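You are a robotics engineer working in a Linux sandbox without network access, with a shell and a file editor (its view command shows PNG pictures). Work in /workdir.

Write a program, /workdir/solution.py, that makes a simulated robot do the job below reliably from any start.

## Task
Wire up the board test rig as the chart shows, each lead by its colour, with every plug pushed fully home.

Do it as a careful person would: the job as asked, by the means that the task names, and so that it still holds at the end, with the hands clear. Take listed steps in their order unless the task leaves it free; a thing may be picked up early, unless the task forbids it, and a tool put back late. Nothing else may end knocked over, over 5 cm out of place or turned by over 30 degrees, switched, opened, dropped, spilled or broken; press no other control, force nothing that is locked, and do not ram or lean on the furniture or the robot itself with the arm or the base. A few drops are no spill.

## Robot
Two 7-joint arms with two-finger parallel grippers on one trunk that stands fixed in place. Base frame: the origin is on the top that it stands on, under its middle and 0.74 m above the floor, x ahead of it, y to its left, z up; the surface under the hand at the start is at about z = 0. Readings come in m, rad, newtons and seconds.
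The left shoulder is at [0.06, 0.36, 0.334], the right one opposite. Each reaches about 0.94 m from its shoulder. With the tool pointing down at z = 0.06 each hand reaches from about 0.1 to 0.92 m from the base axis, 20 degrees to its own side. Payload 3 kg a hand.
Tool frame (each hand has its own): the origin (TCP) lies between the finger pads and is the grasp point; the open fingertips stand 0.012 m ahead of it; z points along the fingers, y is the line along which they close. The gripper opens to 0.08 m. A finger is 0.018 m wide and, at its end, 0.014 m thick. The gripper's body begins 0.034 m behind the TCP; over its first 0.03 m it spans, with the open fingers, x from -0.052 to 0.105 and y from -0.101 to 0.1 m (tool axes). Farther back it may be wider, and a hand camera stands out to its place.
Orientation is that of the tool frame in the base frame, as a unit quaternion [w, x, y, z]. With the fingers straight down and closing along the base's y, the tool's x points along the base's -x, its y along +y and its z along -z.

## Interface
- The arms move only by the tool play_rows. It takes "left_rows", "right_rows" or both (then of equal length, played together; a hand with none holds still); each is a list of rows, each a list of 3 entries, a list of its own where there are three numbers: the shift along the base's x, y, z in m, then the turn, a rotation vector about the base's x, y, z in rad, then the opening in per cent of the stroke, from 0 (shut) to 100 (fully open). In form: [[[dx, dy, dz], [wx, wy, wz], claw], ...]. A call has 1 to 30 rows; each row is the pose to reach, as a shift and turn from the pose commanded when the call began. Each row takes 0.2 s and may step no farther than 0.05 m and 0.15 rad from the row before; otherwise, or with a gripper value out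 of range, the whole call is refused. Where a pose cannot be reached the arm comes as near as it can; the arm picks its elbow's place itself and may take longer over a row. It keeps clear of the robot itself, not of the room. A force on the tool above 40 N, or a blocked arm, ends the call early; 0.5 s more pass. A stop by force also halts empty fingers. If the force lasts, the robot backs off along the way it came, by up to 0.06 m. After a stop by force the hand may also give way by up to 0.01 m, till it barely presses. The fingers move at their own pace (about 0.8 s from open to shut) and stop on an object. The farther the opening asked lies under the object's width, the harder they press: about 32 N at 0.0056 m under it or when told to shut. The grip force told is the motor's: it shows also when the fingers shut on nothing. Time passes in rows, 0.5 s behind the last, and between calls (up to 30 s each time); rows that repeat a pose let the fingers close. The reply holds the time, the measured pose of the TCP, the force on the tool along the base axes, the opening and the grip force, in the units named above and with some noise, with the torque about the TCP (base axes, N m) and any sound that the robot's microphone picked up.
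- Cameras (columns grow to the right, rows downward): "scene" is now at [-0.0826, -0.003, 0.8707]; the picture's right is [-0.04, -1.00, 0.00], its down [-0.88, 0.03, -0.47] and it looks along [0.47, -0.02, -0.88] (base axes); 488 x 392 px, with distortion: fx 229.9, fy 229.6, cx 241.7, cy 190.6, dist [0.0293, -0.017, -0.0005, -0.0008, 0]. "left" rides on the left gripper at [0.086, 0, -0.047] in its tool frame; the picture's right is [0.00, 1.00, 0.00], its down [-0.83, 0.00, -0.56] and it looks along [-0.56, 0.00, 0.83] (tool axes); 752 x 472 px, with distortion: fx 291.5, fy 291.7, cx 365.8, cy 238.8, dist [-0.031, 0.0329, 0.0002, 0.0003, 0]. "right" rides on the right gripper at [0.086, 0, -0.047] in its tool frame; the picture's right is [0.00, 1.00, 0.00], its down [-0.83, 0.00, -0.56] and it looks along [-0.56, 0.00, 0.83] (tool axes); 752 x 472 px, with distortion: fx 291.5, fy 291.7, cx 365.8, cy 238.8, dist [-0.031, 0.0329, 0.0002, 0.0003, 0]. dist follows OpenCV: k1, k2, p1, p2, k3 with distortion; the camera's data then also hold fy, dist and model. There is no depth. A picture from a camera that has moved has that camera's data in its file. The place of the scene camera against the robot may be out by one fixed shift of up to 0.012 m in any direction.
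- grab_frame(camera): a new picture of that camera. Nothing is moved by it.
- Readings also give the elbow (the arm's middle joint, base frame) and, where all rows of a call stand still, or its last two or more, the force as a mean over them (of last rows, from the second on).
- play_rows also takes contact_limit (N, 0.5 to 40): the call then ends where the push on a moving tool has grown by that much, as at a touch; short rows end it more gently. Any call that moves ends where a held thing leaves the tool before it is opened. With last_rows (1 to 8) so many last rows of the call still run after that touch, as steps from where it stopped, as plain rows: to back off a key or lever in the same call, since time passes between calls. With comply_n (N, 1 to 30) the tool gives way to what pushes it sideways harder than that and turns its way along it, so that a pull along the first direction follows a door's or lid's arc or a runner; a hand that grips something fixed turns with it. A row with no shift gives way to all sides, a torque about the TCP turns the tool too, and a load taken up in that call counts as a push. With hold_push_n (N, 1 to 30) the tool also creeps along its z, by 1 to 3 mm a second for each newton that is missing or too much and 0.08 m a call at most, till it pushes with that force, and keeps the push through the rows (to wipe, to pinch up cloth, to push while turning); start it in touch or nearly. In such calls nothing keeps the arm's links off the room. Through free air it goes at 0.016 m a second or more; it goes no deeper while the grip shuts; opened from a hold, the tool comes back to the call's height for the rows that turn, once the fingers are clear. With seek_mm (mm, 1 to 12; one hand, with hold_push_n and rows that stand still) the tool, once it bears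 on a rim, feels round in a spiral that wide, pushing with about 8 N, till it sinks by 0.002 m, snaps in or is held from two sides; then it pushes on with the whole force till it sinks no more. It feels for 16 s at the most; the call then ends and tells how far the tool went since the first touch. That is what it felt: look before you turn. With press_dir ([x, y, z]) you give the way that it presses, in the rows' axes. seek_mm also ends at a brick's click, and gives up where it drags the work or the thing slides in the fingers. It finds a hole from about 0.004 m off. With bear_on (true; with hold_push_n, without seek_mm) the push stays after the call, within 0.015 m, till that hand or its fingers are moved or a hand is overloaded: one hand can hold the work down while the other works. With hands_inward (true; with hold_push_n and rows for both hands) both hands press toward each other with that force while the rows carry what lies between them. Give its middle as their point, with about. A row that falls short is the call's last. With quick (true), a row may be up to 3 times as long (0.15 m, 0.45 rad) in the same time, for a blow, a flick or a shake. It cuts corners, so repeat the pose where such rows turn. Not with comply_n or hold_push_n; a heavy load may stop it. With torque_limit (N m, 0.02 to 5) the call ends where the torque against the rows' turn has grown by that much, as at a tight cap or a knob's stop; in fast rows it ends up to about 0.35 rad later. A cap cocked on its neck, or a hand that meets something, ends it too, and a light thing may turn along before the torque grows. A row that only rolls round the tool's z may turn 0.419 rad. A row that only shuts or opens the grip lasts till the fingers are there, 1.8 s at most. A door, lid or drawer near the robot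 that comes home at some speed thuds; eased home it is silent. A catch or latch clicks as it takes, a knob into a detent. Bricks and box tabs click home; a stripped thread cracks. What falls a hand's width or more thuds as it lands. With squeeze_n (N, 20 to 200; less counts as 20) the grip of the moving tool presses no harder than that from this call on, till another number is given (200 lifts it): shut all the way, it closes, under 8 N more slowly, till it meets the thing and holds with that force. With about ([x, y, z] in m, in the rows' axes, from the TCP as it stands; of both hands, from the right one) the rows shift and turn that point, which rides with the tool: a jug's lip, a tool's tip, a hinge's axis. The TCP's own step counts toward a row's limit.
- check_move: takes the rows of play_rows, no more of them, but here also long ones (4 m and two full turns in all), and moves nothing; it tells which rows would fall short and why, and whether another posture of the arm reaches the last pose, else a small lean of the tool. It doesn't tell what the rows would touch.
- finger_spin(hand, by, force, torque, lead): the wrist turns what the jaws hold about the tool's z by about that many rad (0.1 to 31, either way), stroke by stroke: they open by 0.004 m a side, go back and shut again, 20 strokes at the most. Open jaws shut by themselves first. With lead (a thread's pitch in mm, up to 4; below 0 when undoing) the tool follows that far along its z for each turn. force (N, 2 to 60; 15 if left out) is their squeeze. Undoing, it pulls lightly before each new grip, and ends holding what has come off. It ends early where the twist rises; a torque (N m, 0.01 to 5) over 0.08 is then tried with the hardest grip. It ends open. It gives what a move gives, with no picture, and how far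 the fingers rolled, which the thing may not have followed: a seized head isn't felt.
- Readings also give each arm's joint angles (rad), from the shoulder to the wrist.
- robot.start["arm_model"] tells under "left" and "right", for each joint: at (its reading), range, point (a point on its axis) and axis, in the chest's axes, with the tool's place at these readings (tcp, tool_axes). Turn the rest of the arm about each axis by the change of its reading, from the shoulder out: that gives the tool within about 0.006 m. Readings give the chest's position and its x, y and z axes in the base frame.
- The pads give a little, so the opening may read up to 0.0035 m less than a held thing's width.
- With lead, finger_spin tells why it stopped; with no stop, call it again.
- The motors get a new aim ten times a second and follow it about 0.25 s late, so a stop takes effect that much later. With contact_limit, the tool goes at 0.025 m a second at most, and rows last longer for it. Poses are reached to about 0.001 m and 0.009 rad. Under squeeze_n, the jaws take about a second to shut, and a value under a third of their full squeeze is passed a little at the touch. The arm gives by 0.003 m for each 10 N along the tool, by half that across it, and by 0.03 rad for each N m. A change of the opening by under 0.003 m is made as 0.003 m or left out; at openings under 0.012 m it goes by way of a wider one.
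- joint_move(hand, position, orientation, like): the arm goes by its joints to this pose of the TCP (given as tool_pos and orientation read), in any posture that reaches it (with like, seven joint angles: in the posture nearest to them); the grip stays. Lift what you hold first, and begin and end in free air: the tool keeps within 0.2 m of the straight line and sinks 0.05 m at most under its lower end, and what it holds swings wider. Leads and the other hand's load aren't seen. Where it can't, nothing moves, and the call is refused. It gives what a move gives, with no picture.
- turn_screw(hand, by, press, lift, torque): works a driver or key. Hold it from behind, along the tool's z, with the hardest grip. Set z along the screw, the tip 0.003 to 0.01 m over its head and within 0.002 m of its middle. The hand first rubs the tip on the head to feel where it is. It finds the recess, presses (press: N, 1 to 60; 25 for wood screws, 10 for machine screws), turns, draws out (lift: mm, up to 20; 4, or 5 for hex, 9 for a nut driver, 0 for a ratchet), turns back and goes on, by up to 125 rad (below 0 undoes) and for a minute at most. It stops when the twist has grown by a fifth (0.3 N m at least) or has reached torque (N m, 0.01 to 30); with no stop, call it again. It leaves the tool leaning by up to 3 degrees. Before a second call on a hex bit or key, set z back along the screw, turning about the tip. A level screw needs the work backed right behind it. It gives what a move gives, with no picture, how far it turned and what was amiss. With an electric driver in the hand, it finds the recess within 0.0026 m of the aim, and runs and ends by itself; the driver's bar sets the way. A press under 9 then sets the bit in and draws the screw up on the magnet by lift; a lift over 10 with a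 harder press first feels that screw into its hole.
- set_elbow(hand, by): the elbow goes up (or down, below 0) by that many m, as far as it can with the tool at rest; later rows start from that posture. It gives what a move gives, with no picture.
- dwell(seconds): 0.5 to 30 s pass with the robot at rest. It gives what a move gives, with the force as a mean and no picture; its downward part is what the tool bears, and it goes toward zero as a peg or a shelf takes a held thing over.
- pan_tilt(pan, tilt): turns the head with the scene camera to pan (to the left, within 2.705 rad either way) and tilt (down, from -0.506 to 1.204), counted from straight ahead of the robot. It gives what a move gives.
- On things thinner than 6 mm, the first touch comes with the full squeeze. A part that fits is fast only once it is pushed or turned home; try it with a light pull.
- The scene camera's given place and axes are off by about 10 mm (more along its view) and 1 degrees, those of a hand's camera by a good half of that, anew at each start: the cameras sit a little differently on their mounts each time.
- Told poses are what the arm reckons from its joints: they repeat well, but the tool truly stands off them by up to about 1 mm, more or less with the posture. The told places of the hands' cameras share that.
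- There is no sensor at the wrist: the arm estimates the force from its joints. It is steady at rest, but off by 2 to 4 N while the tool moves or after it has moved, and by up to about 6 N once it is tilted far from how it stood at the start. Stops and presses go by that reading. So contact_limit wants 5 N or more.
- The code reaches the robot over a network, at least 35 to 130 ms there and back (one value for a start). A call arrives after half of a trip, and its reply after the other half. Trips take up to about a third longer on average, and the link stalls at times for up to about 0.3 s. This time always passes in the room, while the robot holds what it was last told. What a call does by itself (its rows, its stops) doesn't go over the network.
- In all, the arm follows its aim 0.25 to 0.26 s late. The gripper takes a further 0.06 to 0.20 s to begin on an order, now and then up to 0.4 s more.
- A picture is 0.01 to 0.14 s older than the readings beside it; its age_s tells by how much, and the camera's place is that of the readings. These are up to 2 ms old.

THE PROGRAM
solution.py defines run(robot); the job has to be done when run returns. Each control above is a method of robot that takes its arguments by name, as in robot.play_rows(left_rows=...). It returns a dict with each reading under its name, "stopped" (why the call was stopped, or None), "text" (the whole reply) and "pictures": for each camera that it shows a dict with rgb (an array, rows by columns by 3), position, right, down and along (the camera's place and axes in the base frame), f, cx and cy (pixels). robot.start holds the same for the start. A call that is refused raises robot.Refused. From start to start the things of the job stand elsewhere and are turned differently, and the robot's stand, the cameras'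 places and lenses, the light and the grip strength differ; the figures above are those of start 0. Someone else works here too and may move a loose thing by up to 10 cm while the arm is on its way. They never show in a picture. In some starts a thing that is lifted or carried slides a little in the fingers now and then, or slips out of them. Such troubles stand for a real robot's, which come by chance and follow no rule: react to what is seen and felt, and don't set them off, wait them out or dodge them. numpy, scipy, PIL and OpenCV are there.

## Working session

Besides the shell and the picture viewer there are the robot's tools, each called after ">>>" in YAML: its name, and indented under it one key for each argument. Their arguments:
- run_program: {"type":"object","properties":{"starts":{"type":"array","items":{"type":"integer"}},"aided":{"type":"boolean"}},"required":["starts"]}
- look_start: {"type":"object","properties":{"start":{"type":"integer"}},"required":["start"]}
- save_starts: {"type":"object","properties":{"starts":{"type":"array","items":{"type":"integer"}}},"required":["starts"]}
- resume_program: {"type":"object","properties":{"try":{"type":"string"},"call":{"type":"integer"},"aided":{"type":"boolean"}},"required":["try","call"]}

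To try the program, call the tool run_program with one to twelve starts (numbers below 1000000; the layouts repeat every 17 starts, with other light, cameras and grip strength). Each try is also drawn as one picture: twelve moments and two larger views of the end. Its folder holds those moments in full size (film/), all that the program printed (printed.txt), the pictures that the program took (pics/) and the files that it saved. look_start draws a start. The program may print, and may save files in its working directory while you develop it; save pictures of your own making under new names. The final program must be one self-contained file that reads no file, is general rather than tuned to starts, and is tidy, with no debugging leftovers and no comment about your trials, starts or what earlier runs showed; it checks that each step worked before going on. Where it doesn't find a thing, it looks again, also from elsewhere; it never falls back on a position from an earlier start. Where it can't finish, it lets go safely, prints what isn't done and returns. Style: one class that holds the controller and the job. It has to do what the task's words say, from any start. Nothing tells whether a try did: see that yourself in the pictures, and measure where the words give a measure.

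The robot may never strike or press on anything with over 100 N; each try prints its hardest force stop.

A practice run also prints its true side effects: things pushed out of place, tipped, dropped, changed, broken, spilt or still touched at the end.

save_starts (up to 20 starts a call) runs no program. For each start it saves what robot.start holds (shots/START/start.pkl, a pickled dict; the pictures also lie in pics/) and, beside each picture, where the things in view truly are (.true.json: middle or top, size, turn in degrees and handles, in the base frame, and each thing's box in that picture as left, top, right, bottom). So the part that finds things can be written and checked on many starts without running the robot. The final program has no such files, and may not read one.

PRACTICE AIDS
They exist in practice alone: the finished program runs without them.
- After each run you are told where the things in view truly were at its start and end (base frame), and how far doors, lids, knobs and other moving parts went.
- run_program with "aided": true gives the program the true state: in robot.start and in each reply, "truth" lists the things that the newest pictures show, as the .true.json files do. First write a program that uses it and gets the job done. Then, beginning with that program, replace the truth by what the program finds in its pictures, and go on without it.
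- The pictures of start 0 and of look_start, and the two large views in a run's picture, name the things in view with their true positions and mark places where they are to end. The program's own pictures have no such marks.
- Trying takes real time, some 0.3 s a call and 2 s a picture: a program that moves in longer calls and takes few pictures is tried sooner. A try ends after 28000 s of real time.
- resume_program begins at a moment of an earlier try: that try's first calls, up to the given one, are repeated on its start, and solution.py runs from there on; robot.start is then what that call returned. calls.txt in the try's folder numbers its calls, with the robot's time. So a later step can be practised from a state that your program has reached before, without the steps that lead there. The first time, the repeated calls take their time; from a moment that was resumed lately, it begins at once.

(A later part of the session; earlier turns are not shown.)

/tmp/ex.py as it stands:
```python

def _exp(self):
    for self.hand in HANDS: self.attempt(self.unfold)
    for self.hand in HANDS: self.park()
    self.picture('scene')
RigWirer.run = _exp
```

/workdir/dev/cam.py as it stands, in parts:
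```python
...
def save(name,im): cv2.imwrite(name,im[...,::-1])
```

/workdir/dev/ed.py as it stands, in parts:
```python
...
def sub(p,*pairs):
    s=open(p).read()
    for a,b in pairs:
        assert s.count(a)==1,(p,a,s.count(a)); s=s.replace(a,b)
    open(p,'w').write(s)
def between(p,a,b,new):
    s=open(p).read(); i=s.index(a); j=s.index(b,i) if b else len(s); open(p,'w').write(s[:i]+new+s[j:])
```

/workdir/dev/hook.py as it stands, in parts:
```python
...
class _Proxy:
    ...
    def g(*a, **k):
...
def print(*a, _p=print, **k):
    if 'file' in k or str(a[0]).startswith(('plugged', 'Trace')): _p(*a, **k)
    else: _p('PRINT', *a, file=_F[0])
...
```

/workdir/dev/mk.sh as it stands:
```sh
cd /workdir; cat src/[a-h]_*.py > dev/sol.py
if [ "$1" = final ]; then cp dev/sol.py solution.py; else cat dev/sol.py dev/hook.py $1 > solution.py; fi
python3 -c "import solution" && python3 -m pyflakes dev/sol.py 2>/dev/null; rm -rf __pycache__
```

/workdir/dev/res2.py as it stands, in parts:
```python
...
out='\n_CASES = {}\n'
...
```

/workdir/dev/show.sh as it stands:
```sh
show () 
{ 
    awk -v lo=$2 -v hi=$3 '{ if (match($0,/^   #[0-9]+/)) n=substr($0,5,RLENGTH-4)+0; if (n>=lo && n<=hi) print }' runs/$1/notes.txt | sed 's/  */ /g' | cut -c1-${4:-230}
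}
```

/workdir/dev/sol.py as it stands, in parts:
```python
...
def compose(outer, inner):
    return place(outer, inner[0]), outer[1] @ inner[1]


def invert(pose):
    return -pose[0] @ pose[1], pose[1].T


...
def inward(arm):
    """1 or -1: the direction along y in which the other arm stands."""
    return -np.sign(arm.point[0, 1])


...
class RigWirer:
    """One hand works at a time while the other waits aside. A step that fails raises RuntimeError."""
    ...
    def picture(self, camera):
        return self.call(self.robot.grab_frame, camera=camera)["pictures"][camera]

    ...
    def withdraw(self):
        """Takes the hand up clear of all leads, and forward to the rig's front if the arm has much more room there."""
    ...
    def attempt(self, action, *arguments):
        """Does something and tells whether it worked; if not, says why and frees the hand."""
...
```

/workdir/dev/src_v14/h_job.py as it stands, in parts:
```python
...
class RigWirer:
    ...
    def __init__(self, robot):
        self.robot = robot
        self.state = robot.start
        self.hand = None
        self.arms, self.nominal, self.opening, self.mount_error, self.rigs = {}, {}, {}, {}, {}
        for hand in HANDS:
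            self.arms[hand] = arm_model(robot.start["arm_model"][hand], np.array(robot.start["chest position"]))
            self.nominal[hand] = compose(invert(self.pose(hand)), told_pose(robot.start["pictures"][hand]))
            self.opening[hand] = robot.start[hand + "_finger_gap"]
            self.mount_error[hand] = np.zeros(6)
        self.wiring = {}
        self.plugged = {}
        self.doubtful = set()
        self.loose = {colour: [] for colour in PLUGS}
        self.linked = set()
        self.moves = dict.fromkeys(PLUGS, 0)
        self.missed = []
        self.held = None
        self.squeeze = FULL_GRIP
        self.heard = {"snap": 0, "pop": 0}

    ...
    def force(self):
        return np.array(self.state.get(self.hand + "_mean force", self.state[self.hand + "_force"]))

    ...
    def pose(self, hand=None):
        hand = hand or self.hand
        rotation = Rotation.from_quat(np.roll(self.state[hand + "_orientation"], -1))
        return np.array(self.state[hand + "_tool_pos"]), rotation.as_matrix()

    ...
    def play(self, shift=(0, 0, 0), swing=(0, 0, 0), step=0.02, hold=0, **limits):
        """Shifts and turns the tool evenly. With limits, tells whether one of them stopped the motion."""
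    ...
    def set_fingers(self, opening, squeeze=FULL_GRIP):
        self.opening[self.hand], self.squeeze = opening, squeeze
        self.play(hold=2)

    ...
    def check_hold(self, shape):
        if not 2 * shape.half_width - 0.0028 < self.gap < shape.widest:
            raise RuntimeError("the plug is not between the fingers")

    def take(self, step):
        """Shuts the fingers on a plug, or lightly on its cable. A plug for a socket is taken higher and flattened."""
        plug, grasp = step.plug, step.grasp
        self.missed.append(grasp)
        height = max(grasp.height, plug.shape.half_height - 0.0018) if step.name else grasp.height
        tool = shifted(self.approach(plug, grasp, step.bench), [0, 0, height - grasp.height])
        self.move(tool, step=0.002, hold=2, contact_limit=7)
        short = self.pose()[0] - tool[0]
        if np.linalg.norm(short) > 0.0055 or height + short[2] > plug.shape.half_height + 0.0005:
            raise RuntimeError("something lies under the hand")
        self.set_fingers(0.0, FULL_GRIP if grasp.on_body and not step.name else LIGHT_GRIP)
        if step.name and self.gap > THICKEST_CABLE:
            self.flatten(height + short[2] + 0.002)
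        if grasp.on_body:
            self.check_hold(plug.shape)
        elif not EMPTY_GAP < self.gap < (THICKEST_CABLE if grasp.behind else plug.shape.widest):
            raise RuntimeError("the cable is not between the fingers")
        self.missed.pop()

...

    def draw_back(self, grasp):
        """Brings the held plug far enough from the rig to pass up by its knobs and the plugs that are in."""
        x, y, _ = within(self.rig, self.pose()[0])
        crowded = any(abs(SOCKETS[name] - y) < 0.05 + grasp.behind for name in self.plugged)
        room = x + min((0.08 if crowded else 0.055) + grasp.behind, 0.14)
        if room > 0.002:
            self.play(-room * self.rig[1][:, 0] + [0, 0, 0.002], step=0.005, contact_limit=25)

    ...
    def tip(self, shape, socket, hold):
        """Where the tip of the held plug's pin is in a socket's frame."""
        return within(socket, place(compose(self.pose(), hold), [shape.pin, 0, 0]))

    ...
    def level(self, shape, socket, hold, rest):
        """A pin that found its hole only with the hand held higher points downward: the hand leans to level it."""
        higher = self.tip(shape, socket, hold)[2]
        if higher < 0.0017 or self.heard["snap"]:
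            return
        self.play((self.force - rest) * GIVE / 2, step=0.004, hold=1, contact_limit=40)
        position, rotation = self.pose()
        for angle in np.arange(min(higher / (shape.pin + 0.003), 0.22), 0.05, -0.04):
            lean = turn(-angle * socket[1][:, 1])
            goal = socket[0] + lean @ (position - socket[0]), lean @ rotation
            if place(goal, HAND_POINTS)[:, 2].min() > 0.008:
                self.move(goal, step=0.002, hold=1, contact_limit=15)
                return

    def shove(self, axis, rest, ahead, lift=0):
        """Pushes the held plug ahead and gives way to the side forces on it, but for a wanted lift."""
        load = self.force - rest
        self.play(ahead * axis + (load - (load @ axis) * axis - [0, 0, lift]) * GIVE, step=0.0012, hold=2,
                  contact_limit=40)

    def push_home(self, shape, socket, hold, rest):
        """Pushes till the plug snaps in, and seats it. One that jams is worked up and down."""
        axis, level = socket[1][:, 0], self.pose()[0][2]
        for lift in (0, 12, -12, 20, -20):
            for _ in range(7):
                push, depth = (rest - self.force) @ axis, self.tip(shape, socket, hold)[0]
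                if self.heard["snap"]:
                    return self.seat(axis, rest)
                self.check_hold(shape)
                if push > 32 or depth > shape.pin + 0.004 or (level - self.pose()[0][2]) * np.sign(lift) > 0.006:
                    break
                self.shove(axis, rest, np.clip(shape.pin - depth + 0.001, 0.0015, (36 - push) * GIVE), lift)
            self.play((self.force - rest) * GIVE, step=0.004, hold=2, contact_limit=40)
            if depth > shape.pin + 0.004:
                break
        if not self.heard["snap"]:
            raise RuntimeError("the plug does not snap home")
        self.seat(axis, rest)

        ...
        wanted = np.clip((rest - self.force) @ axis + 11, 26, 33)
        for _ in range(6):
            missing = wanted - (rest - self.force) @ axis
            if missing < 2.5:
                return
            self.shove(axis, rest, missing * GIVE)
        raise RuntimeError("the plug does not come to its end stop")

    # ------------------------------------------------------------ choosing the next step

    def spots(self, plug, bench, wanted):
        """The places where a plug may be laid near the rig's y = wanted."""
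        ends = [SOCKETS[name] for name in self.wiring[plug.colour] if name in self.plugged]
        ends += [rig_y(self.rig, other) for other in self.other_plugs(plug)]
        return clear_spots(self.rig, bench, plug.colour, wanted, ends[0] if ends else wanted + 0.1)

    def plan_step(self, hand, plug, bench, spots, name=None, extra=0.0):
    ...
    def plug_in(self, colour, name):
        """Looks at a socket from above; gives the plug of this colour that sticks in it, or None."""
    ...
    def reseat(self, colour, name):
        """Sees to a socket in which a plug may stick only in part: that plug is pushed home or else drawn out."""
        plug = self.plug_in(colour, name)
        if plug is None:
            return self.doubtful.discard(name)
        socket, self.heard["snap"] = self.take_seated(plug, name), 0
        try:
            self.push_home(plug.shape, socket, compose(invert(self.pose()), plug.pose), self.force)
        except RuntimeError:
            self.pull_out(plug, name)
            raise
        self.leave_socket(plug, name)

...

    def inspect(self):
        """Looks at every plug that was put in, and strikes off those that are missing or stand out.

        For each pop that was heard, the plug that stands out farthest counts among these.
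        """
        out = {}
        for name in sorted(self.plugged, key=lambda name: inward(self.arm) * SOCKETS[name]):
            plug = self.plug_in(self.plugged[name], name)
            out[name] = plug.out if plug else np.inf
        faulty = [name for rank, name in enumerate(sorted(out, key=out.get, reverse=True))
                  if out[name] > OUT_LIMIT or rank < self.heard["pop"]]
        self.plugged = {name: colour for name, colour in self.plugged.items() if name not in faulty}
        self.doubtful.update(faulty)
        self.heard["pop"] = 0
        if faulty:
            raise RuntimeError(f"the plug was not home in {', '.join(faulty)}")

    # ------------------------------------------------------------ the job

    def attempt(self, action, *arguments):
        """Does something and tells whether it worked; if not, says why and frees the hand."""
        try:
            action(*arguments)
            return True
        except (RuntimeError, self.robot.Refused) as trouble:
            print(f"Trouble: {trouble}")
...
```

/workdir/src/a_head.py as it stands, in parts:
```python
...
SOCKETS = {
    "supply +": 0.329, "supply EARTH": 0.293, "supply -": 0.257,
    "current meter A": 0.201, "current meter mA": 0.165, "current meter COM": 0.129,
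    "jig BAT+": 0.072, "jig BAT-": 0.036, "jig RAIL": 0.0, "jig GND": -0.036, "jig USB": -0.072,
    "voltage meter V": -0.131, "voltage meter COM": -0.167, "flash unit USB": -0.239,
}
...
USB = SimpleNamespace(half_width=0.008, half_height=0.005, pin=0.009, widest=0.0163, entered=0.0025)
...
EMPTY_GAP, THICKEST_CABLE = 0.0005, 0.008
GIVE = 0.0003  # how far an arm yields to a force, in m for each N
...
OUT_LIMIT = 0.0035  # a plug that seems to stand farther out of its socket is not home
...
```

```bash
cd /workdir; . dev/show.sh; show 050_start261 786 850 200 | grep -v "joint"; ls runs/050_start261/pics | awk 'NR%12==0' | head -30
```

```text
 #786 play_ l t1572 [ 0.5 -9.8 0. ] -> [384.8 -99.9 95.5] F [ 0.1 0.4 -0.4] g14.9 q [ 2.1 0.9 -1.1 2.2 1. 0.6 0.4] 
 #787 play_ l t1573 [-0.3 -4.7 -0.5] -> [ 384.5 -104.9 95. ] F [-0.4 0.8 -1.5] g14.9 q [ 2.1 0.9 -1.1 2.2 1. 0.6 0.4] 
 #788 play_ l t1574 [ 0. 0.3 -38. ] -> [ 384.7 -104.3 56.4] F [ 0. -0.1 0.4] g14.9 q 
 #789 play_ l t1576 [ -0.2 -0.3 -39.4] -> [ 384.1 -104.9 18. ] F [ 0.2 -2.2 3.3] g14.9 q 
 #790 play_ l t1577 [0. 0. 0.] -> [ 384. -104.8 16.8] F [-0.5 -0.9 1.8] g23.9 q 
 #791 play_ l t1587 [ 0. 0. 233.2] -> [ 384.2 -104.4 250.9] F [-1.2 -0.3 -1.6] g23.9 q [ 2.4 0.7 -1.5 2.2 0.6 0.8 0.6] 
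> locate (white)
 #793 PIC
= look_down <white [ 392.4 -103.8 7.9] yaw 22 c1.94>
= locate <white [ 392.4 -103.8 7.9] yaw 22 c1.94>
> carry_out (PLUG l <white [ 392.4 -103.8 7.9] yaw 22 c1.94> >jig USB <at [-21. 0.] yaw 0.0 tilt 0.25 b0 l0 h122> land None cost -0.7)
> approach (<white [ 392.4 -103.8 7.9] yaw 22 c1.94>, <at [-21. 0.] yaw 0.0 tilt 0.25 b0 l0 h122>)
 #796 play_ l t1595 [ -0.4 0.3 -73.9] -> [ 385.1 -105.6 60.7] F [-1.2 -1.4 -0.2] g0.0 q 
 #797 PIC
= fit [405.4 -98.5 8. ] e[-0.1 -0.2 22. ] -> [404.5 -99.9 8.5] e[-3.5 0.2 20.4] 42/63
= sweep_start [0. 0. 0.]
 #798 play_ l t1596 [-0.2 -1.6 -0.3] -> [ 385.2 -107.2 60.7] F [-0.1 -0.2 0.9] g0.0 q 
 #799 play_ l t1598 [ -0.3 0. -32.3] -> [ 385.2 -108.5 29.1] F [-0.5 -1.9 1.6] g0.0 q 
 #800 play_ l t1599 [-0.3 1.3 -0.7] -> [ 385.1 -106.2 27.9] F [-0.9 -2.6 -0.7] g0.0 q 
 #801 play_ l t1600 [0. 0. 0.] -> [ 385.1 -106.3 27.8] F [-1. -2.6 -0.8] g25.0 q 
= approach [ 384.9 -107.2 15.1] e[ 180. 14.3 -159.6]
 #802 play_ l t1602 [ -0.2 -0.9 -10.7] -> [ 385. -107.3 17.1] F [-1.4 -0.4 0.1] g25.0 q 
 #803 play_ l t1604 [0. 0. 0.] -> [ 385.1 -107.2 17.1] F [-0.9 -1. -0.1] g15.8 q 
> flatten (0.005)
 #804 play_ l t1606 [ 0. 0. -5.2] -> [ 385.2 -107.6 17.1] F [-2.9 2.9 12.4] g15.8 q 
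 #805 play_ l t1607 [0. 0. 0.] -> [ 385.2 -108. 16.9] F [-1. 2.5 12. ] g15.7 q 
 #806 play_ l t1608 [0. 0. 5.] -> [ 384.1 -106.9 17. ] F [-0.1 -1. -0.6] g15.7 q 
 #807 play_ l t1612 [ 0. 0. 78.] -> [ 384.5 -107.1 94.4] F [ 0. -1.5 -1. ] g15.7 q [ 1.6 0.5 -0.5 2.2 0. 0.5 1.4] 
> aim (<white [ 392.4 -103.8 7.9] yaw 22 c1.94>, jig USB, [-17.4 -0. 16.8] e[ 180. -14.4 -180. ])
 #808 play_ l t1613 [18. -1. 1.7] -> [ 402.5 -108.8 96.9] F [-0.4 -0.6 -0.5] g15.7 q [ 1.5 0.5 -0.5 2.2 -0. 0.4 1.2] 
 #809 play_ l t1614 [9.1 0.3 0.1] -> [ 411.5 -108.2 96.6] F [-1.5 -0.7 -1.2] g15.7 q [ 1.4 0.5 -0.4 2.2 -0. 0.4 1.1] 
 #810 play_ l t1615 [ 18.1 -0.3 -16.6] -> [ 429.7 -108.1 79.8] F [-1.5 -0.4 -1. ] g15.7 q 
 #811 PIC
= socket_offset None
 #812 play_ l t1617 [-0.2 35.6 0.2] -> [429.4 -72.6 80.1] F [-0.5 -1. -1.2] g15.7 q 
 #813 PIC
= socket_offset [-0. 0.1 -0. ]
= aim [471.5 -90.3 40. ] e[0. 0. 0.1]
> enter (_, [471.5 -90.3 40. ] e[0. 0. 0.1], [-17.4 -0. 16.8] e[ 180. -14.4 -180. ])
 #814 play_ l t1618 [ 3.1 -17.8 -4.1] -> [432.8 -90.5 76.3] F [-1.7 -1. -0.4] g15.7 q 
 #815 play_ l t1619 [ 1.7 0.1 -24.3] -> [434.5 -89.8 51.5] F [-0.8 -0.9 0.9] g15.7 q 
 #816 play_ l t1620 [ 2. -0.6 0.5] -> [436.6 -90.9 52.7] F [-0.9 -0.5 -0.5] g15.7 q 
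 #817 play_ l t1622 [10.5 0. 0. ] -> [439.9 -90.9 52.3] F [-2. -1.2 -0.5] g15.7 q STOP stopped in row 8 (left hand): the force on the tool changed by as much as was asked; the commanded pose now lies 
 #818 play_ l t1624 [-3. -0. -0.] -> [436.9 -91. 52.3] F [-0.5 -1.7 -0.2] g15.7 q 
 #819 play_ l t1641 [0. 0. 0.] -> [443.2 -87. 48.8] F [-8.7 -0.8 -0.4] g9.0 q clock: 1640.8
left_tool_pos: [0.4432, -0.087, 0.0488]
left_orientation: [0.119, -0.004, 0.993, 0.0]
left_force: [-11.6, 2.3, -0.3]
left_mean force: [-8.72, -0.84, -0.38]
left_ft_torque: [0.26, -0.01, 0.1]
left_finger_gap: 0.009
left_finger_force: 39.8
 #820 play_ l t1642 [-11. -0. -0.] -> [435.9 -87.2 50.1] F [ 0.4 -0.3 -0.7] g9.0 q 
 #821 play_ l t1643 [-1.4 -3.2 5.9] -> [434.1 -90.6 56.1] F [ 0.8 0.2 -2. ] g9.0 q 
 #822 play_ l t1644 [ 2.4 0.2 -0.1] -> [437.1 -90.4 55.9] F [-0.9 -0.7 -1.2] g9.0 q 
!! enter RuntimeError('the plug is not between the fingers')
!! carry_out RuntimeError('the plug is not between the fingers')
PRINT Trouble: the plug is not between the fingers
> let_go ()
 #823 play_ l t1647 [-52.6 -0.1 2. ] -> [384.5 -90.2 57.6] F [ 1.2 -0.1 -1.1] g9.0 q 
 #824 play_ l t1649 [ 0. 0. 37.4] -> [384.9 -90.1 95.4] F [-0.9 -1.2 -2.3] g9.0 q [ 1.4 0.4 -0.5 2.3 -0.1 0.3 1.1] 
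> lay_down (PLUG l <white [ 392.4 -103.8 7.9] yaw 22 c1.94> >jig USB <at [-21. 0.] yaw 0.0 tilt 0.25 b0 l0 h122> land None cost -0.7)
= laying_pose (2.364, [ 324.7 -180.9 15.1] e[180. 14.3 180. ])
 #825 play_ l t1653 [-40.1 -60.5 -0.3] -> [ 343.8 -151. 94.3] F [ 0.5 -0.1 -0.8] g9.0 q [ 1.5 0.5 -0.4 2.2 -0.1 0.4 1.2] 
 #826 play_ l t1655 [-19.1 -29.9 0.7] -> [ 325.4 -181. 95.1] F [ 1.7 2. -0.6] g8.8 q [ 1.6 0.5 -0.4 2.1 -0.1 0.5 1.3] 
 #827 play_ l t1656 [ -0.7 0.1 -40. ] -> [ 324.4 -180.9 55.6] F [-0.9 -0.9 -0.5] g8.8 q 
 #828 play_ l t1659 [ 0.3 -0. -40.5] -> [ 325.4 -180.7 23.2] F [-0.2 -0.9 -0.4] g8.8 q STOP stopped in row 9 (left hand): the force on the tool changed by as much as was asked; the commanded pose now 
 #829 play_ l t1660 [0. 0. 0.] -> [ 325.5 -180.6 23.3] F [-0.6 -1.6 0.3] g17.8 q 
 #830 play_ l t1666 [ 0. 0. 226.7] -> [ 326.1 -180.1 145.1] F [ 1.5 0.9 -2.2] g18.0 q [ 1.6 0.4 -0.4 2.1 -0.1 0.6 1.3] STOP stopped in row 18 (left hand): the force on the tool changed by as much as w
> shed_cable (0.070, 1)
 #831 play_ l t1667 [ 0. 0. -20.] -> [ 324.5 -180.5 125.4] F [-0.2 -0.7 0. ] g17.8 q 
 #832 play_ l t1670 [ 0.2 40. -0. ] -> [ 324.7 -140.8 125.7] F [-0.5 -1.2 -0.5] g70.0 q [ 1.6 0.4 -0.5 2.2 -0.1 0.5 1.3] 
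 #833 play_ l t1675 [ 0. 0. 124.3] -> [ 324.9 -140.5 249.7] F [-1.2 -1. -0.9] g70.0 q [ 1.6 0.1 -0.5 2.2 -0.2 0.7 1.3] 
> reseat (white, jig USB)
 #835 PIC
= look_down 
= plug_at_socket None
 #837 PIC
= look_down 
= plug_at_socket None
 #839 PIC
= look_down 
= plug_at_socket None
> locate (white)
 #841 PIC
= look_down <white [ 339. -173.5 5.3] yaw 30 c1.07>
= locate <white [ 339. -173.5 5.3] yaw 30 c1.07>
> carry_out (PLUG l <white [ 339. -173.5 5.3] yaw 30 c1.07> >jig USB <at [-21. 0.] yaw 0.0 tilt 0.25 b0 l0 h10> land None cost -1.0)
> approach (<white [ 339. -173.5 5.3] yaw 30 c1.07>, <at [-21. 0.] yaw 0.0 tilt 0.25 b0 l0 h10>)
 #843 play_ l t1687 [ 0.1 -0.3 -74.3] -> [ 333.6 -177.6 60.9] F [-1.1 -0.4 -0.9] g0.0 q 
 #844 PIC
= fit [ 351.1 -166.4 5.3] e[ 0. -0.1 30.4] -> [ 353. -164.6 6.5] e[-0.5 -0.5 31.6] 22/64
= sweep_start [0. 0. 0.]
 #845 play_ l t1688 [-0.6 0.5 -0.5] -> [ 332.6 -177. 60. ] F [-0.8 -0.8 -0.6] g0.0 q 
 #846 play_ l t1690 [ 0.4 -0.1 -31.6] -> [ 333. -177.7 30.8] F [-2.5 -1.1 4.5] g0.0 q 
 #847 play_ l t1690 [-0. 0.6 -2.4] -> [ 332.9 -177.7 30.8] F [-2.1 1.1 9.7] g0.0 q 
 #848 play_ l t1693 [0. 0. 0.] -> [ 332.8 -178. 31. ] F [-0.4 -0.5 -0.4] g25.0 q 
= approach [ 333. -177.1 15.1] e[-180. 14.3 -149.6]
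 #849 play_ l t1695 [ 0.2 0.9 -13.9] -> [ 333.3 -175.7 14.8] F [-0.5 -1.6 0.3] g25.0 q STOP stopped in row 8 (left hand): the force on the tool changed by as much as was asked; the commanded pose now 
 #850 play_ l t1697 [0. 0. 0.] -> [ 333.4 -175.7 14.8] F [-0.1 -1.6 -0.1] g9.5 q 
> flatten (0.003)
021_left.png
046_right.png
065_right.png
1009_right.png
1048_left.png
1137_right.png
1161_right.png
1208_right.png
1242_right.png
1281_right.png
131_right.png
1359_right.png
1371_right.png
1391_right.png
1426_right.png
1474_right.png
1527_right.png
1540_right.png
1617_right.png
1647_left.png
1700_left.png
1734_right.png
177_right.png
1807_left.png
1835_right.png
1850_left.png
1868_right.png
1902_right.png
1945_right.png
1979_right.png
```

```bash
cd /workdir; python3 - <<'E'
import glob,re,collections
c=collections.Counter()
for f in sorted(glob.glob('runs/0[34][0-9]_*/notes.txt')+glob.glob('runs/050*/notes.txt')):
    T=open(f).read()
    for blk in T.split('> carry_out')[1:]:
        if '<white' in blk[:30]:
            m=re.search(r'g(\d+\.\d).*\n!! carry_out RuntimeError\(.the plug is not between',blk)
            if m: c[(f.split('/')[1], round(float(m.group(1))))]+=1
print(c)
# at which lift phase the snap came
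ph=collections.Counter()
for f in sorted(glob.glob('runs/04[0-9]_*/notes.txt')+glob.glob('runs/03[5-9]_*/notes.txt')+glob.glob('runs/050*/notes.txt')):
    T=open(f).read()
    for blk in T.split('> push_home')[1:]:
        L=[]
        for l in blk.split('\n')[1:]:
            if not l.startswith('   #'): break
            L.append(l)
            if 'snap' in l: break
        back=sum(bool(re.search(r't\d+ \[ *-\d',l)) for l in L)
        sn=bool(L) and 'snap' in L[-1]
        ph[(back,sn)]+=1
        if back and sn: print(f.split('/')[1],back,re.sub(' +',' ',L[-1])[:110], '| before', re.search(r'F \[.*?\]',L[-2]).group(0))
print(ph)
E
```

```text
Counter({('050_start261', 9): 36, ('044_start210', 0): 1, ('044_start210', 2): 1})
035_start100 1  #398 play_ l t837 [ 4.5 0.6 -1.6] -> [449.5 55.1 48.1] F [-18.7 -0.5 7.7] g10.9 q snap  | before F [-20.8   2.    6. ]
035_start86 1  #394 play_ l t801 [ 4.7 0.3 -2.3] -> [448.7 54.4 45.9] F [-17.9 -0.7 8.5] g11.2 q snap  | before F [-20.2   0.4   4.4]
035_start92 1  #1520 play_ l t3163 [ 3.9 0.3 -2.2] -> [451.2 -53.9 47.2] F [-23.1 -0.8 5.9] g12.9 q snap  | before F [-23.6   0.6   4.4]
039_start105 1  #484 play_ r t955 [ 1.5 -0.8 -2.3] -> [449.4 111.3 46. ] F [-11.7 -0.7 9.2] g11.3 q snap  | before F [-11.6  -2.    5.3]
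039_start112 1  #419 play_ l t813 [ 4.2 1.3 -0.6] -> [450.5 -54.1 48.6] F [-18.4 1.8 8.2] g11.0 q snap  | before F [-20.7   4.2   8.5]
039_start117 1  #482 play_ l t992 [ 2.6 0.1 -3.2] -> [449. 54.1 47.7] F [-14.3 3.3 10.8] g10.9 q snap  | before F [-13.9   2.    4.1]
041_start146 1  #424 play_ l t845 [ 5.4 -1.5 -5.2] -> [447.7 -53.8 47.8] F [-15.4 3.2 11.2] g11.0 q snap  | before F [-6.1 -5.4 -4.1]
041_start150 1  #334 play_ l t695 [ 4.9 1.1 -2.2] -> [ 400.1 -153.1 47.2] F [-21.6 1.4 10.3] g10.9 q snap  | before F [-19.2   3.1   7.2]
041_start151 1  #607 play_ r t1239 [ 4.9 -0.6 -2.2] -> [447.2 110.9 46.4] F [-29.4 -5.8 10.4] g11.0 q snap  | before F [-19.6  -3.6   4.4]
041_start152 1  #1112 play_ r t2148 [ 4.5 -0.9 -1.3] -> [448.2 11.4 43.7] F [-17.3 -1.8 9.6] g11.2 q snap  | before F [-18.6  -2.9   7.5]
041_start157 1  #526 play_ r t1079 [ 2. -1. -0.7] -> [401.3 103.5 48.5] F [-16.2 -1. 8.1] g11.0 q snap  | before F [-21.   -4.2  10.3]
044_start184 1  #556 play_ r t1114 [ 8.6 2.2 -5. ] -> [396.9 138.9 48.7] F [-8.5 -3. 5. ] g11.1 q snap  | before F [-4.2  6.2 -4.5]
050_start269 1  #560 play_ r t1087 [ 1.5 0.4 -1.8] -> [401.7 82.6 48.9] F [-15.2 -3. 11. ] g11.0 q snap  | before F [-14.7   1.5   6. ]
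Counter({(0, True): 860, (1, False): 19, (1, True): 13, (5, False): 8, (0, False): 7, (4, False): 4, (2, False): 2, (3, False): 1})
```

```bash
cd /workdir; python3 - <<'E'
import glob,re,collections
import numpy as np
A=collections.defaultdict(list)
for f in sorted(glob.glob('runs/050*/notes.txt')):
    T=open(f).read()
    blk=T.split('> inspect')[-1]
    r=[(m.group(1),float(m.group(2)),float(m.group(3))) for m in re.finditer(r'plug_at_socket <(\w+) .*? c([\d.]+) out (-?[\d.]+)',blk)]
    print(f.split('/')[1],' '.join('%s%.1f'%(c[:2],o) for c,_,o in r), 'None:',blk.count('socket None'))
    for c,k,o in r: A[c].append(o)
for c in A: print(c,len(A[c]),np.mean(A[c]).round(2),np.std(A[c]).round(2),max(A[c]))
E
```

```text
050_start261 gr-0.3 bl0.0 gr-1.0 bl-0.2 bl-1.3 ye-1.0 ye0.2 re-1.0 bl-0.4 re-0.8 None: 0
050_start262 wh-0.0 gr-0.9 bl-0.2 wh0.0 gr2.0 bl-0.7 bl-1.1 ye-1.0 ye-0.1 re-0.3 bl1.2 re1.6 None: 0
050_start264 wh0.1 gr-0.5 bl-0.8 wh0.1 gr-1.2 bl-0.7 bl-0.6 ye-1.2 ye0.4 re-0.8 bl-0.8 re-0.6 None: 0
050_start266 wh-0.7 gr-1.4 bl-1.4 wh-0.4 gr-1.8 bl-1.2 bl-1.9 ye-1.4 ye-0.1 re-0.9 bl0.8 re0.5 None: 0
050_start268 wh-0.9 gr-1.4 bl-0.3 wh-0.2 gr-1.5 bl-0.6 bl-1.5 ye-0.9 ye0.1 re-0.7 bl-0.4 re0.7 None: 0
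050_start269 wh-0.1 gr-1.0 bl-0.6 wh0.1 gr-1.6 bl-0.8 bl-1.7 ye-1.6 ye-0.1 re-1.4 bl-1.5 re0.4 None: 0
050_start270 wh-0.5 gr-1.1 bl-0.5 wh-0.2 gr-1.2 bl-0.5 bl-1.0 ye-0.8 ye0.7 re-0.1 bl-0.6 re-0.9 None: 0
050_start271 wh-1.6 gr-1.6 bl-1.3 wh0.1 gr-1.0 bl-0.3 bl0.4 ye-0.5 ye0.4 re0.9 bl0.8 re-1.1 None: 0
050_start272 wh1.2 gr-0.2 bl0.0 wh0.7 gr-1.2 bl-0.7 bl-1.0 ye-0.9 ye0.0 re-1.2 bl-0.7 re-1.0 None: 0
050_start274 wh0.2 gr-0.8 bl-1.1 wh0.3 gr-1.4 bl-0.9 bl-1.4 ye-1.3 ye0.3 re-1.5 bl-1.2 re-0.8 None: 0
050_start276 re-0.9 bl0.3 re-0.7 ye0.7 ye-0.9 bl-1.0 bl-0.2 gr-0.8 wh0.9 bl0.3 gr0.6 wh0.1 None: 0
050_start277 wh-0.1 gr-0.7 bl-0.9 wh0.1 gr-1.4 bl-0.5 bl-1.0 ye-1.1 ye0.3 re-0.4 bl0.0 re-0.2 None: 0
green 24 -0.89 0.8 2.0
blue 24 -0.59 0.42 0.3
black 24 -0.65 0.82 1.2
yellow 24 -0.41 0.7 0.7
red 24 -0.47 0.76 1.6
white 22 -0.04 0.57 1.2
```

```bash
cd /workdir; python3 - <<'E'
from PIL import Image
import glob
ims=[]
for n in (797,801,815,817,845,848):
    g=glob.glob('runs/050_start261/pics/%03d_*.png'%n)
    if g: ims.append((n,Image.open(g[0])))
print([n for n,_ in ims])
W=Image.new('RGB',(752*2,472*((len(ims)+1)//2)))
for k,(n,i) in enumerate(ims): W.paste(i,(752*(k%2),472*(k//2)))
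W.save('/tmp/m.png')
E
```

```text
[797]
```

View /tmp/m.png

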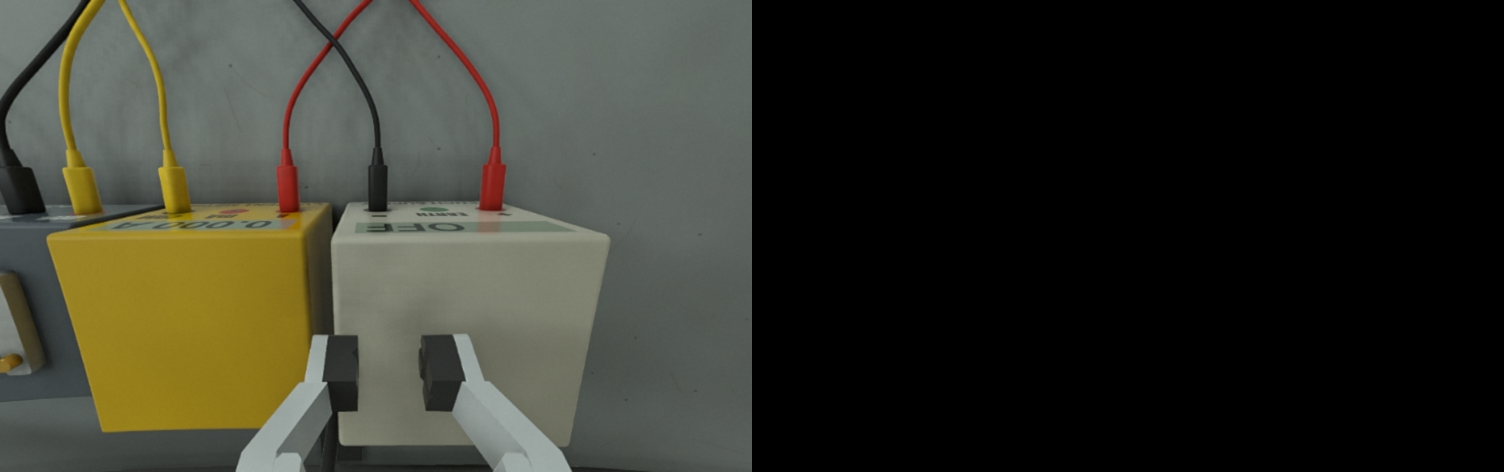

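```bash
cd /workdir; python3 - <<'E'
import sys; sys.path.insert(0,'/workdir/dev')
from ed import *
f='src/h_job.py'
import inspect as I, ed
print(I.getsource(ed))
E
```

```text
import os
os.chdir('/workdir/src')
def sub(p,*pairs):
    s=open(p).read()
    for a,b in pairs:
        assert s.count(a)==1,(p,a,s.count(a)); s=s.replace(a,b)
    open(p,'w').write(s)
def between(p,a,b,new):
    s=open(p).read(); i=s.index(a); j=s.index(b,i) if b else len(s); open(p,'w').write(s[:i]+new+s[j:])
```

```bash
cd /workdir; python3 - <<'E'
import sys; sys.path.insert(0,'/workdir/dev')
from ed import *
f='h_job.py'
between(f,'    def push_home(','    # ------------------------------------------------------------ choosing the next step','''    def relax(self, rest, share=0.85):
        """Takes most of the load off the held plug, unless a stop by force has just done so."""
        if not self.state["stopped"]:
            self.play(share * (self.force - rest) * GIVE, step=0.004, hold=2, contact_limit=40)

    def push_home(self, shape, socket, hold, rest, enough=np.inf):
        """Pushes till the plug snaps in or is deep enough, and seats it. One that jams is worked up and down."""
        axis, level = socket[1][:, 0], self.pose()[0][2]
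        for lift in (0, 12, -12):
            for _ in range(7):
                load, depth = np.linalg.norm(self.force - rest), self.tip(shape, socket, hold)[0]
                if self.heard["snap"] or depth > enough:
                    return self.seat(shape, axis, rest)
                self.check_hold(shape)
                if load > 32 or depth > shape.pin + 0.004 or (level - self.pose()[0][2]) * np.sign(lift) > 0.006:
                    break
                self.shove(axis, rest, min(max(shape.pin - depth + 0.001, 0.0015), (35 - load) * GIVE), lift)
            self.relax(rest)
            if depth > shape.pin + 0.004:
                break
        if not self.heard["snap"]:
            raise RuntimeError("the plug does not snap home")
        self.seat(shape, axis, rest)

    def seat(self, shape, axis, rest):
        """The snap comes a little before the end stop, so the plug is pushed on with a much greater force.

        That goes on till it withstands the push or the fingers slide along it. A plug that went in stiffly
        is cocked, and is first gripped anew.
        """
        start, push = self.pose()[0], (rest - self.force) @ axis
        if push > 22:
            self.relax(rest)
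            self.set_fingers(2 * shape.half_width + 0.004)
            self.set_fingers(0.0)
        for _ in range(6):
            missing = np.clip(push + 11, 26, 33) - (rest - self.force) @ axis
            if missing < 2.5 or (self.pose()[0] - start) @ axis > 0.0035:
                break
            self.shove(axis, rest, missing * GIVE)
        self.relax(rest)

''')
sub(f,
('''        self.play((self.force - rest) * GIVE / 2, step=0.004, hold=1, contact_limit=40)
        position, rotation = self.pose()
        for angle''','''        self.play((self.force - rest) * GIVE / 2, step=0.004, hold=1, contact_limit=40)
        position, rotation = self.pose()
        for angle'''),
('''    def relax(self, rest, share=0.85):''','''    def relax(self, rest):'''),
('''self.play(share * (self.force - rest) * GIVE,''','''self.play(0.85 * (self.force - rest) * GIVE,'''),
('''            self.push_home(plug.shape, socket, compose(invert(self.pose()), plug.pose), self.force)
''','''            self.push_home(plug.shape, socket, compose(invert(self.pose()), plug.pose), self.force,
                           enough=plug.shape.pin - OUT_LIMIT)
'''),
('''        self.doubtful = set()
''','''        self.doubtful = set()
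        self.suspected = set()
'''),
('''        if step.name and self.gap > THICKEST_CABLE:
''','''        if plug.shape is USB and grasp.on_body and THICKEST_CABLE < self.gap < 2 * USB.half_height + 0.0005:
            self.tip_over()
            raise RuntimeError("the plug lay on its edge")
        if step.name and self.gap > THICKEST_CABLE:
'''),
('''    def draw_back(self, grasp):''','''    def tip_over(self, side=None):
        """A flat plug stands on its edge between the fingers: one of them pushes against its top till it lies flat."""
        self.set_fingers(0.024)
        position, rotation = self.pose()
        self.play([0, 0, 0.026 - position[2]], step=0.004)
        self.play(0.02 * side * rotation[:, 1], step=0.002, hold=1, contact_limit=8)

    def draw_back(self, grasp):'''),
)
between(f,'    def inspect(self):','    # ------------------------------------------------------------ the job','''    def inspect(self):
        """Looks at every plug that was put in, and strikes off those that are missing or stand out.

        The first time, a mere suspicion is enough for that.
        """
        faulty = []
        for name in sorted(self.plugged, key=lambda name: inward(self.arm) * SOCKETS[name]):
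            plug = self.plug_in(self.plugged[name], name)
            if plug is None or plug.out > (OUT_LIMIT if name in self.suspected else OUT_LIMIT / 2):
                faulty.append(name)
        self.plugged = {name: colour for name, colour in self.plugged.items() if name not in faulty}
        self.doubtful.update(faulty)
        self.suspected.update(faulty)
        self.heard["pop"] = 0
        if faulty:
            raise RuntimeError(f"the plug does not seem to be home in {', '.join(faulty)}")

''')
E
python3 dev/res2.py '050_start261:850:pass'; cat /tmp/ex.py | cut -c1-300; grep -n "CHART" dev/hook.py dev/viz.py src/*.py | head; grep -m1 "= read_chart" runs/050_start261/notes.txt; sed -n 845,853p runs/050_start261/calls.txt | cut -c1-150
```

```text
050_start261 resume call 850 clock 1696.9 left 12

_CASES = {}

def _exp(self):
    self.wiring = CHART; self.hand = 'left'; self.plugged = {'current meter A': 'red', 'supply +': 'red', 'jig USB': 'white', 'flash unit USB': 'white', 'jig GND': 'green', 'voltage meter COM': 'green', 'current meter COM': 'yellow', 'jig BAT+': 'yellow', 'jig BAT-': 'black', 'supply -': 'black', 'v
    self.rigs = {'left': tuple(map(np.array, [[0.47135595164354865, -0.01841503767235257, 0.0], [[0.9999975460949928, -0.002215356403142722, 0.0], [0.002215356403142722, 0.9999975460949928, 0.0], [0.0, 0.0, 1.0]]])), 'right': tuple(map(np.array, [[0.46986020726060235, -0.018001480169270098, 0.0], [[
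    self.nominal = {'left': tuple(map(np.array, [[0.08560462869537133, 0.0002999999999999947, -0.04777130462869539], [[-0.0010750849571286082, -0.82718922391995, -0.5619224430675873], [0.9999992142904164, -0.001251558982051662, -7.084253327449552e-05], [-0.0006446789007178143, -0.5619220777214802, 0
    self.mount_error = {k: np.array(v) for k, v in {'left': [-0.007358067154928972, -0.000255367263629824, -0.0002258053847678552, -0.011409625500325222, -0.003906594014187821, 0.006728095421580062], 'right': [-0.0016592181081360137, -0.003898017086559933, -0.010454194987024951, 0.009596870846637962
    pass
_CASES[1696.9] = _exp
RigWirer.run = lambda self: _CASES[min(_CASES, key=lambda t: abs(t - self.state['clock']))](self)
_i = RigWirer.__init__
def _init(self, robot):
    robot.start = dict(robot.start, pictures={h: dict(right=[1, 0, 0], down=[0, 1, 0], along=[0, 0, 1], position=[0, 0, 0]) for h in HANDS}); _i(self, robot)
RigWirer.__init__ = _init
src/a_head.py:30:CHART_MIDDLE, CHART_LEAN = np.array([0.195, 0.0, 0.35]), 0.26
src/e_sock.py:32:    chart = compose(rig, (CHART_MIDDLE, heading(0, -CHART_LEAN)))
845 1687.8 s play_rows
846 1689.7 s play_rows
847 1690.5 s play_rows
848 1692.6 s play_rows
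849 1694.9 s play_rows
850 1696.9 s play_rows
851 1698.3 s play_rows
852 1699.5 s play_rows
853 1700.5 s play_rows
```

```bash
cd /workdir; cat > dev/exroll.sh <<'E'
python3 dev/res2.py "050_start261:850:del self.plugged['jig USB']; self.opening['left'] = 0.0; self.tip_over($1); self.picture('left'); self.withdraw(); self.attempt(self.plug_one, 'white'); self.picture('left'); self.attempt(self.plug_in, 'white', 'jig USB')"
cat >> /tmp/ex.py <<'F'
CHART = {'red': ['supply +', 'current meter A'], 'white': ['jig USB', 'flash unit USB'], 'green': ['jig GND', 'voltage meter COM'], 'yellow': ['current meter COM', 'jig BAT+'], 'black': ['jig BAT-', 'supply -'], 'blue': ['voltage meter V', 'jig RAIL']}
_to = RigWirer.tip_over
RigWirer.tip_over = lambda self, side=1: _to(self, side)
F
sh dev/mk.sh /tmp/ex.py
E
sh dev/exroll.sh 1
```

```text
050_start261 resume call 850 clock 1696.9 left 12
```

>>> resume_program:
  try: "050_start261"
  call: 850
  aided: true

```text
start 261: the program ran to its end; ended at 1784 s after 49 calls; force stops 0; side effects: none; picture: runs/051_start261/film.png
truly, at the start (base frame, m): black rig lead middle [0.25, 0.238, 0.003]; black test plug middle [0.346, 0.309, 0.006], turned -62.0 degrees; red rig lead middle [0.24, 0.177, 0.004]; red test plug middle [0.36, 0.179, 0.006], turned -98.0 degrees; red test plug middle [0.354, 0.138, 0.006], turned -99.0 degrees; green rig lead middle [0.26, 0.057, 0.003]; green test plug middle [0.372, 0.097, 0.006], turned -80.0 degrees; green test plug middle [0.379, 0.055, 0.006], turned -80.0 degrees; yellow rig lead middle [0.281, -0.091, 0.004]; yellow test plug middle [0.393, -0.044, 0.006], turned -81.0 degrees; yellow test plug middle [0.401, -0.085, 0.006], turned -77.0 degrees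; white rig lead middle [0.27, -0.099, 0.004]; white test plug middle [0.379, -0.144, 0.005], turned -126.0 degrees; white test plug middle [0.355, -0.179, 0.005], turned -119.0 degrees; blue rig lead middle [0.312, -0.27, 0.003]; blue test plug middle [0.429, -0.246, 0.006], turned -89.0 degrees
truly, at the end (base frame, m): black rig lead middle [0.358, 0.132, 0.028]; black test plug middle [0.458, 0.018, 0.04], turned -90.0 degrees; red rig lead middle [0.355, 0.246, 0.021]; green rig lead middle [0.356, -0.124, 0.022]; green test plug middle [0.458, -0.185, 0.04], turned -90.0 degrees; green test plug middle [0.458, -0.054, 0.04], turned -90.0 degrees; yellow rig lead middle [0.347, 0.088, 0.026]; yellow test plug middle [0.458, 0.111, 0.04], turned 90.0 degrees; yellow test plug middle [0.458, 0.054, 0.04], turned 90.0 degrees; white rig lead middle [0.332, -0.26, 0.015]; white test plug middle [0.455, -0.257, 0.04], turned -90.0 degrees; white test plug middle [0.33, -0.146, 0.008], turned -47.0 degrees; blue rig lead middle [0.355, -0.109, 0.035]; blue test plug middle [0.458, -0.149, 0.04], turned -90.0 degrees; blue test plug middle [0.458, -0.018, 0.04], turned -90.0 degrees
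plugged 11 t 1783.4 calls 49
```

```bash
cd /workdir; . dev/show.sh; show 051_start261 0 60 190; ls runs/051_start261/pics; python3 - <<'E'
from PIL import Image
import glob
g=sorted(glob.glob('runs/051_start261/pics/*left.png'))[:4]
W=Image.new('RGB',(752*2,472*2))
for k,f in enumerate(g): W.paste(Image.open(f),(752*(k%2),472*(k//2)))
W.save('/tmp/m.png'); print(g)
E
```

```text
 #1 play_ l t1698 [0. 0. 0.] -> [ 333.2 -175.8 14.9] F [-0.8 -1.4 0.1] g24.5 q 
 #2 play_ l t1700 [ 0. 0. 11.1] -> [ 333.5 -175.2 25.6] F [-1. -1.5 -1.8] g24.5 q 
 #3 play_ l t1702 [-10. 17.3 0. ] -> [ 323.6 -158.5 26.1] F [-0.6 -1.2 -0.4] g24.5 q 
 #4 PIC
 #5 play_ l t1712 [ 0. 0. 223.9] -> [ 323.8 -158.8 250.5] F [-0.3 -0.8 -2.7] g24.5 q [ 1.7 0.2 -0.6 2. -0.1 0.9 1.7] 
> locate (white)
 #6 joint l t1714 -> [ 327.8 -119.8 249.7] F [-0.4 -1.6 -0.6] g24.5 q [ 2.1 0.2 -1. 2.2 -0. 0.9 1.6] 
 #7 joint l t1715 -> [332.2 -80.9 248.2] F [-1.1 -1.2 -1.3] g24.5 q [ 2.5 0.4 -1.5 2.3 0.4 0.9 1.2] 
 #8 joint l t1717 -> [344.6 36.4 245.3] F [ 0.2 -0.9 -1.5] g24.5 q [ 2.6 0.9 -1.8 2.4 0.9 1.3 0.4] 
 #9 joint l t1718 -> [361.9 192.9 241.5] F [ 0.5 -0.6 -1.9] g24.5 q [ 2.3 0.9 -2. 2.6 0.8 1.5 -0.2] 
 #10 joint l t1720 -> [365.7 231.3 240.4] F [ 0.5 -1.3 -2.7] g24.5 q [ 2.2 1. -1.9 2.6 0.8 1.6 -0.4] 
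 #11 PIC
= look_down 
 #12 joint l t1722 -> [521.6 297.5 600.5] F [-1.6 -1.5 -1.4] g24.5 q [ 2. 0.8 -2.4 1.9 0.7 1.5 -0.4] 
 #13 joint l t1724 -> [599.9 329.9 779.9] F [ 0.3 -1.3 -0.8] g24.5 q [ 2.1 0.4 -2.3 1.4 0.4 1.3 -0.2] 
 #14 joint r t1727 -> [ 462.1 -230.3 449.3] F [ 0.2 -2.9 0.6] g20.7 q [ 2.2 1. -2.3 2.3 0.8 1.5 -0.4] 
 #15 joint r t1728 -> [ 419.9 -200.3 349.9] F [ 0.6 -2.8 1.7] g20.7 q [ 2.4 1. -2.2 2.5 0.8 1.4 -0.2] 
 #16 joint r t1730 -> [ 366.8 -268.3 239.9] F [ 0.6 -2.7 0. ] g20.7 q [ 2.1 1. -2. 2.6 0.8 1.6 -0.5] 
 #17 PIC
= look_down 
 #18 joint r t1732 -> [ 435.4 -317.2 150.6] F [ 0.5 -3.1 1.5] g20.7 q [ 1.7 0.9 -1.6 2.5 0.9 1.4 -0.6] 
 #19 PIC
= look_down <white [ 333.7 -155.9 3.9] yaw 38 c1.27>
 #20 joint r t1735 -> [ 398.9 -156.5 150. ] F [-0.2 -3.3 0.3] g20.7 q [ 2. 0.9 -1.5 2.4 1. 1.4 -0.3] 
 #21 PIC
= look_down <white [ 333.6 -159. 5.3] yaw 37 c1.13>
= locate <white [ 333.6 -159. 5.3] yaw 37 c1.13>
 #22 joint r t1739 -> [ 521.7 -262.1 534.3] F [ 0.8 -2.1 -0.2] g20.7 q [ 2. 0.9 -2.3 2. 0.8 1.5 -0.4] 
 #23 joint r t1741 -> [ 600.1 -329.9 779.5] F [ 0. -1.8 0.2] g20.7 q [ 2.1 0.4 -2.3 1.4 0.4 1.3 -0.2] 
 #24 joint l t1743 -> [461.2 229.2 448.6] F [ 0.5 -0.2 -0.2] g24.5 q [ 2.2 1. -2.3 2.3 0.8 1.5 -0.4] 
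 #25 joint l t1744 -> [419.5 199.6 350. ] F [ 0.1 -0.4 -1.1] g24.5 q [ 2.4 1. -2.2 2.5 0.8 1.4 -0.2] 
> carry_out (PLUG l <white [ 333.6 -159. 5.3] yaw 37 c1.13> >jig USB <at [-21. 0.] yaw 0.0 tilt 0.25 b0 l114 h149> land None cost 3.6)
> approach (<white [ 333.6 -159. 5.3] yaw 37 c1.13>, <at [-21. 0.] yaw 0.0 tilt 0.25 b0 l114 h149>)
 #26 joint l t1746 -> [377.7 34.6 252.3] F [-0.4 1.5 0.7] g24.5 q [ 2.6 0.9 -1.8 2.4 0.9 1.1 0.5] 
 #27 joint l t1748 -> [361. -31.8 213. ] F [0.1 0.1 0.3] g24.5 q [ 2.5 0.6 -1.6 2.4 0.7 0.9 0.9] 
 #28 joint l t1749 -> [ 336.6 -130.2 154.3] F [-0.3 -1.2 -1.2] g24.5 q [ 2.1 0.6 -1. 2.1 0.3 0.7 1.5] 
 #29 joint l t1750 -> [ 327.9 -163. 134.9] F [ 0.1 0.4 -0.3] g24.5 q [ 1.9 0.6 -0.8 2. 0.3 0.8 1.6] 
 #30 play_ l t1752 [ 0.1 -0.2 -70.8] -> [ 328. -163.7 64. ] F [-0.9 -0.5 -0.4] g0.0 q 
 #31 PIC
= fit [ 344.8 -150.6 5.4] e[-0. -0.1 36.9] -> [ 347.4 -154.6 5.7] e[ 2.4 -0.9 36.1] 23/64
= sweep_start [-2.9 -6.9 0. ]
 #32 play_ l t1753 [-2.9 -6.5 -3.6] -> [ 324.6 -169.4 60.7] F [0.2 0.3 0.1] g0.0 q 
 #33 play_ l t1756 [ 0.5 -0.8 -32.3] -> [ 325.4 -170.7 30.2] F [-0.7 0. 0.4] g0.0 q STOP stopped in row 7 (left hand): the force on the tool changed by as much as was asked; the commanded po
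 #34 play_ l t1756 [ 2.6 7.5 -1.8] -> [ 328.4 -163.5 29.8] F [-0.6 -2.8 3. ] g0.0 q 
 #35 play_ l t1758 [0. 0. 0.] -> [ 328.2 -163.2 28.3] F [-0.6 -1.5 0.7] g25.0 q 
= approach [ 328. -163.2 18.1] e[-180. 14.3 -143.1]
 truth [(array([ 455., -257., 40.]), 0.0, 91), (array([ 334., -161., 8.]), 36.0, 90)]
 #36 play_ l t1760 [ -0.2 -0. -10.2] -> [ 328.4 -163.3 19.1] F [-0.4 -1.2 1.9] g24.8 q 
 #37 play_ l t1762 [0. 0. 0.] -> [ 327.5 -162.7 19.1] F [-0.8 -0.8 3.4] g9.2 q 
 #38 play_ l t1764 [0. 0. 0.] -> [ 328.2 -163.4 19.1] F [-0.4 -1.6 3. ] g24.1 q 
 #39 play_ l t1765 [0. 0. 6.9] -> [ 327.5 -163.1 25.3] F [-1. -0.2 -2.1] g24.1 q 
 #40 play_ l t1767 [-12. 16. -0.1] -> [ 316. -147. 24.6] F [-0.3 -2.4 -0.5] g24.1 q 
!! carry_out RuntimeError('the plug lay on its edge')
PRINT Trouble: the plug lay on its edge
> let_go ()
 #41 play_ l t1777 [ 0. 0. 225.4] -> [ 316.1 -146.5 250.9] F [-0.5 -0.6 -2.2] g24.1 q [ 2.1 0.3 -1. 2.1 0. 1. 1.8] 
 #42 PIC
 #43 joint l t1780 -> [475. -99.8 166.8] F [-1.8 -0.4 -1.5] g24.1 q [ 1.3 0.6 -0.6 1.8 0.5 1.1 0.6] 
 #44 joint l t1781 -> [506.4 -90. 150. ] F [-0.8 0.7 -2.3] g24.1 q [ 1.2 0.7 -0.5 1.6 0.6 1.3 0.4] 
 #45 PIC
= look_down 
= plug_at_socket None
 #46 joint l t1782 -> [506.3 -60.4 150. ] F [-0.1 -0.5 -0.5] g24.1 q [ 1.2 0.6 -0.5 1.7 0.6 1.2 0.4] 
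 #47 PIC
= look_down 
= plug_at_socket None
 #48 joint l t1783 -> [ 506.1 -120.1 150.1] F [ 0.2 0.3 -2. ] g24.1 q [ 1.1 0.7 -0.5 1.5 0.6 1.3 0.5] 
 #49 PIC
= look_down 
= plug_at_socket None
920_left.json
920_left.png
927_left.json
927_left.png
933_right.json
933_right.png
935_right.json
935_right.png
937_right.json
937_right.png
947_left.json
947_left.png
958_left.json
958_left.png
961_left.json
961_left.png
963_left.json
963_left.png
965_left.json
965_left.png
['runs/051_start261/pics/920_left.png', 'runs/051_start261/pics/927_left.png', 'runs/051_start261/pics/947_left.png', 'runs/051_start261/pics/958_left.png']
```

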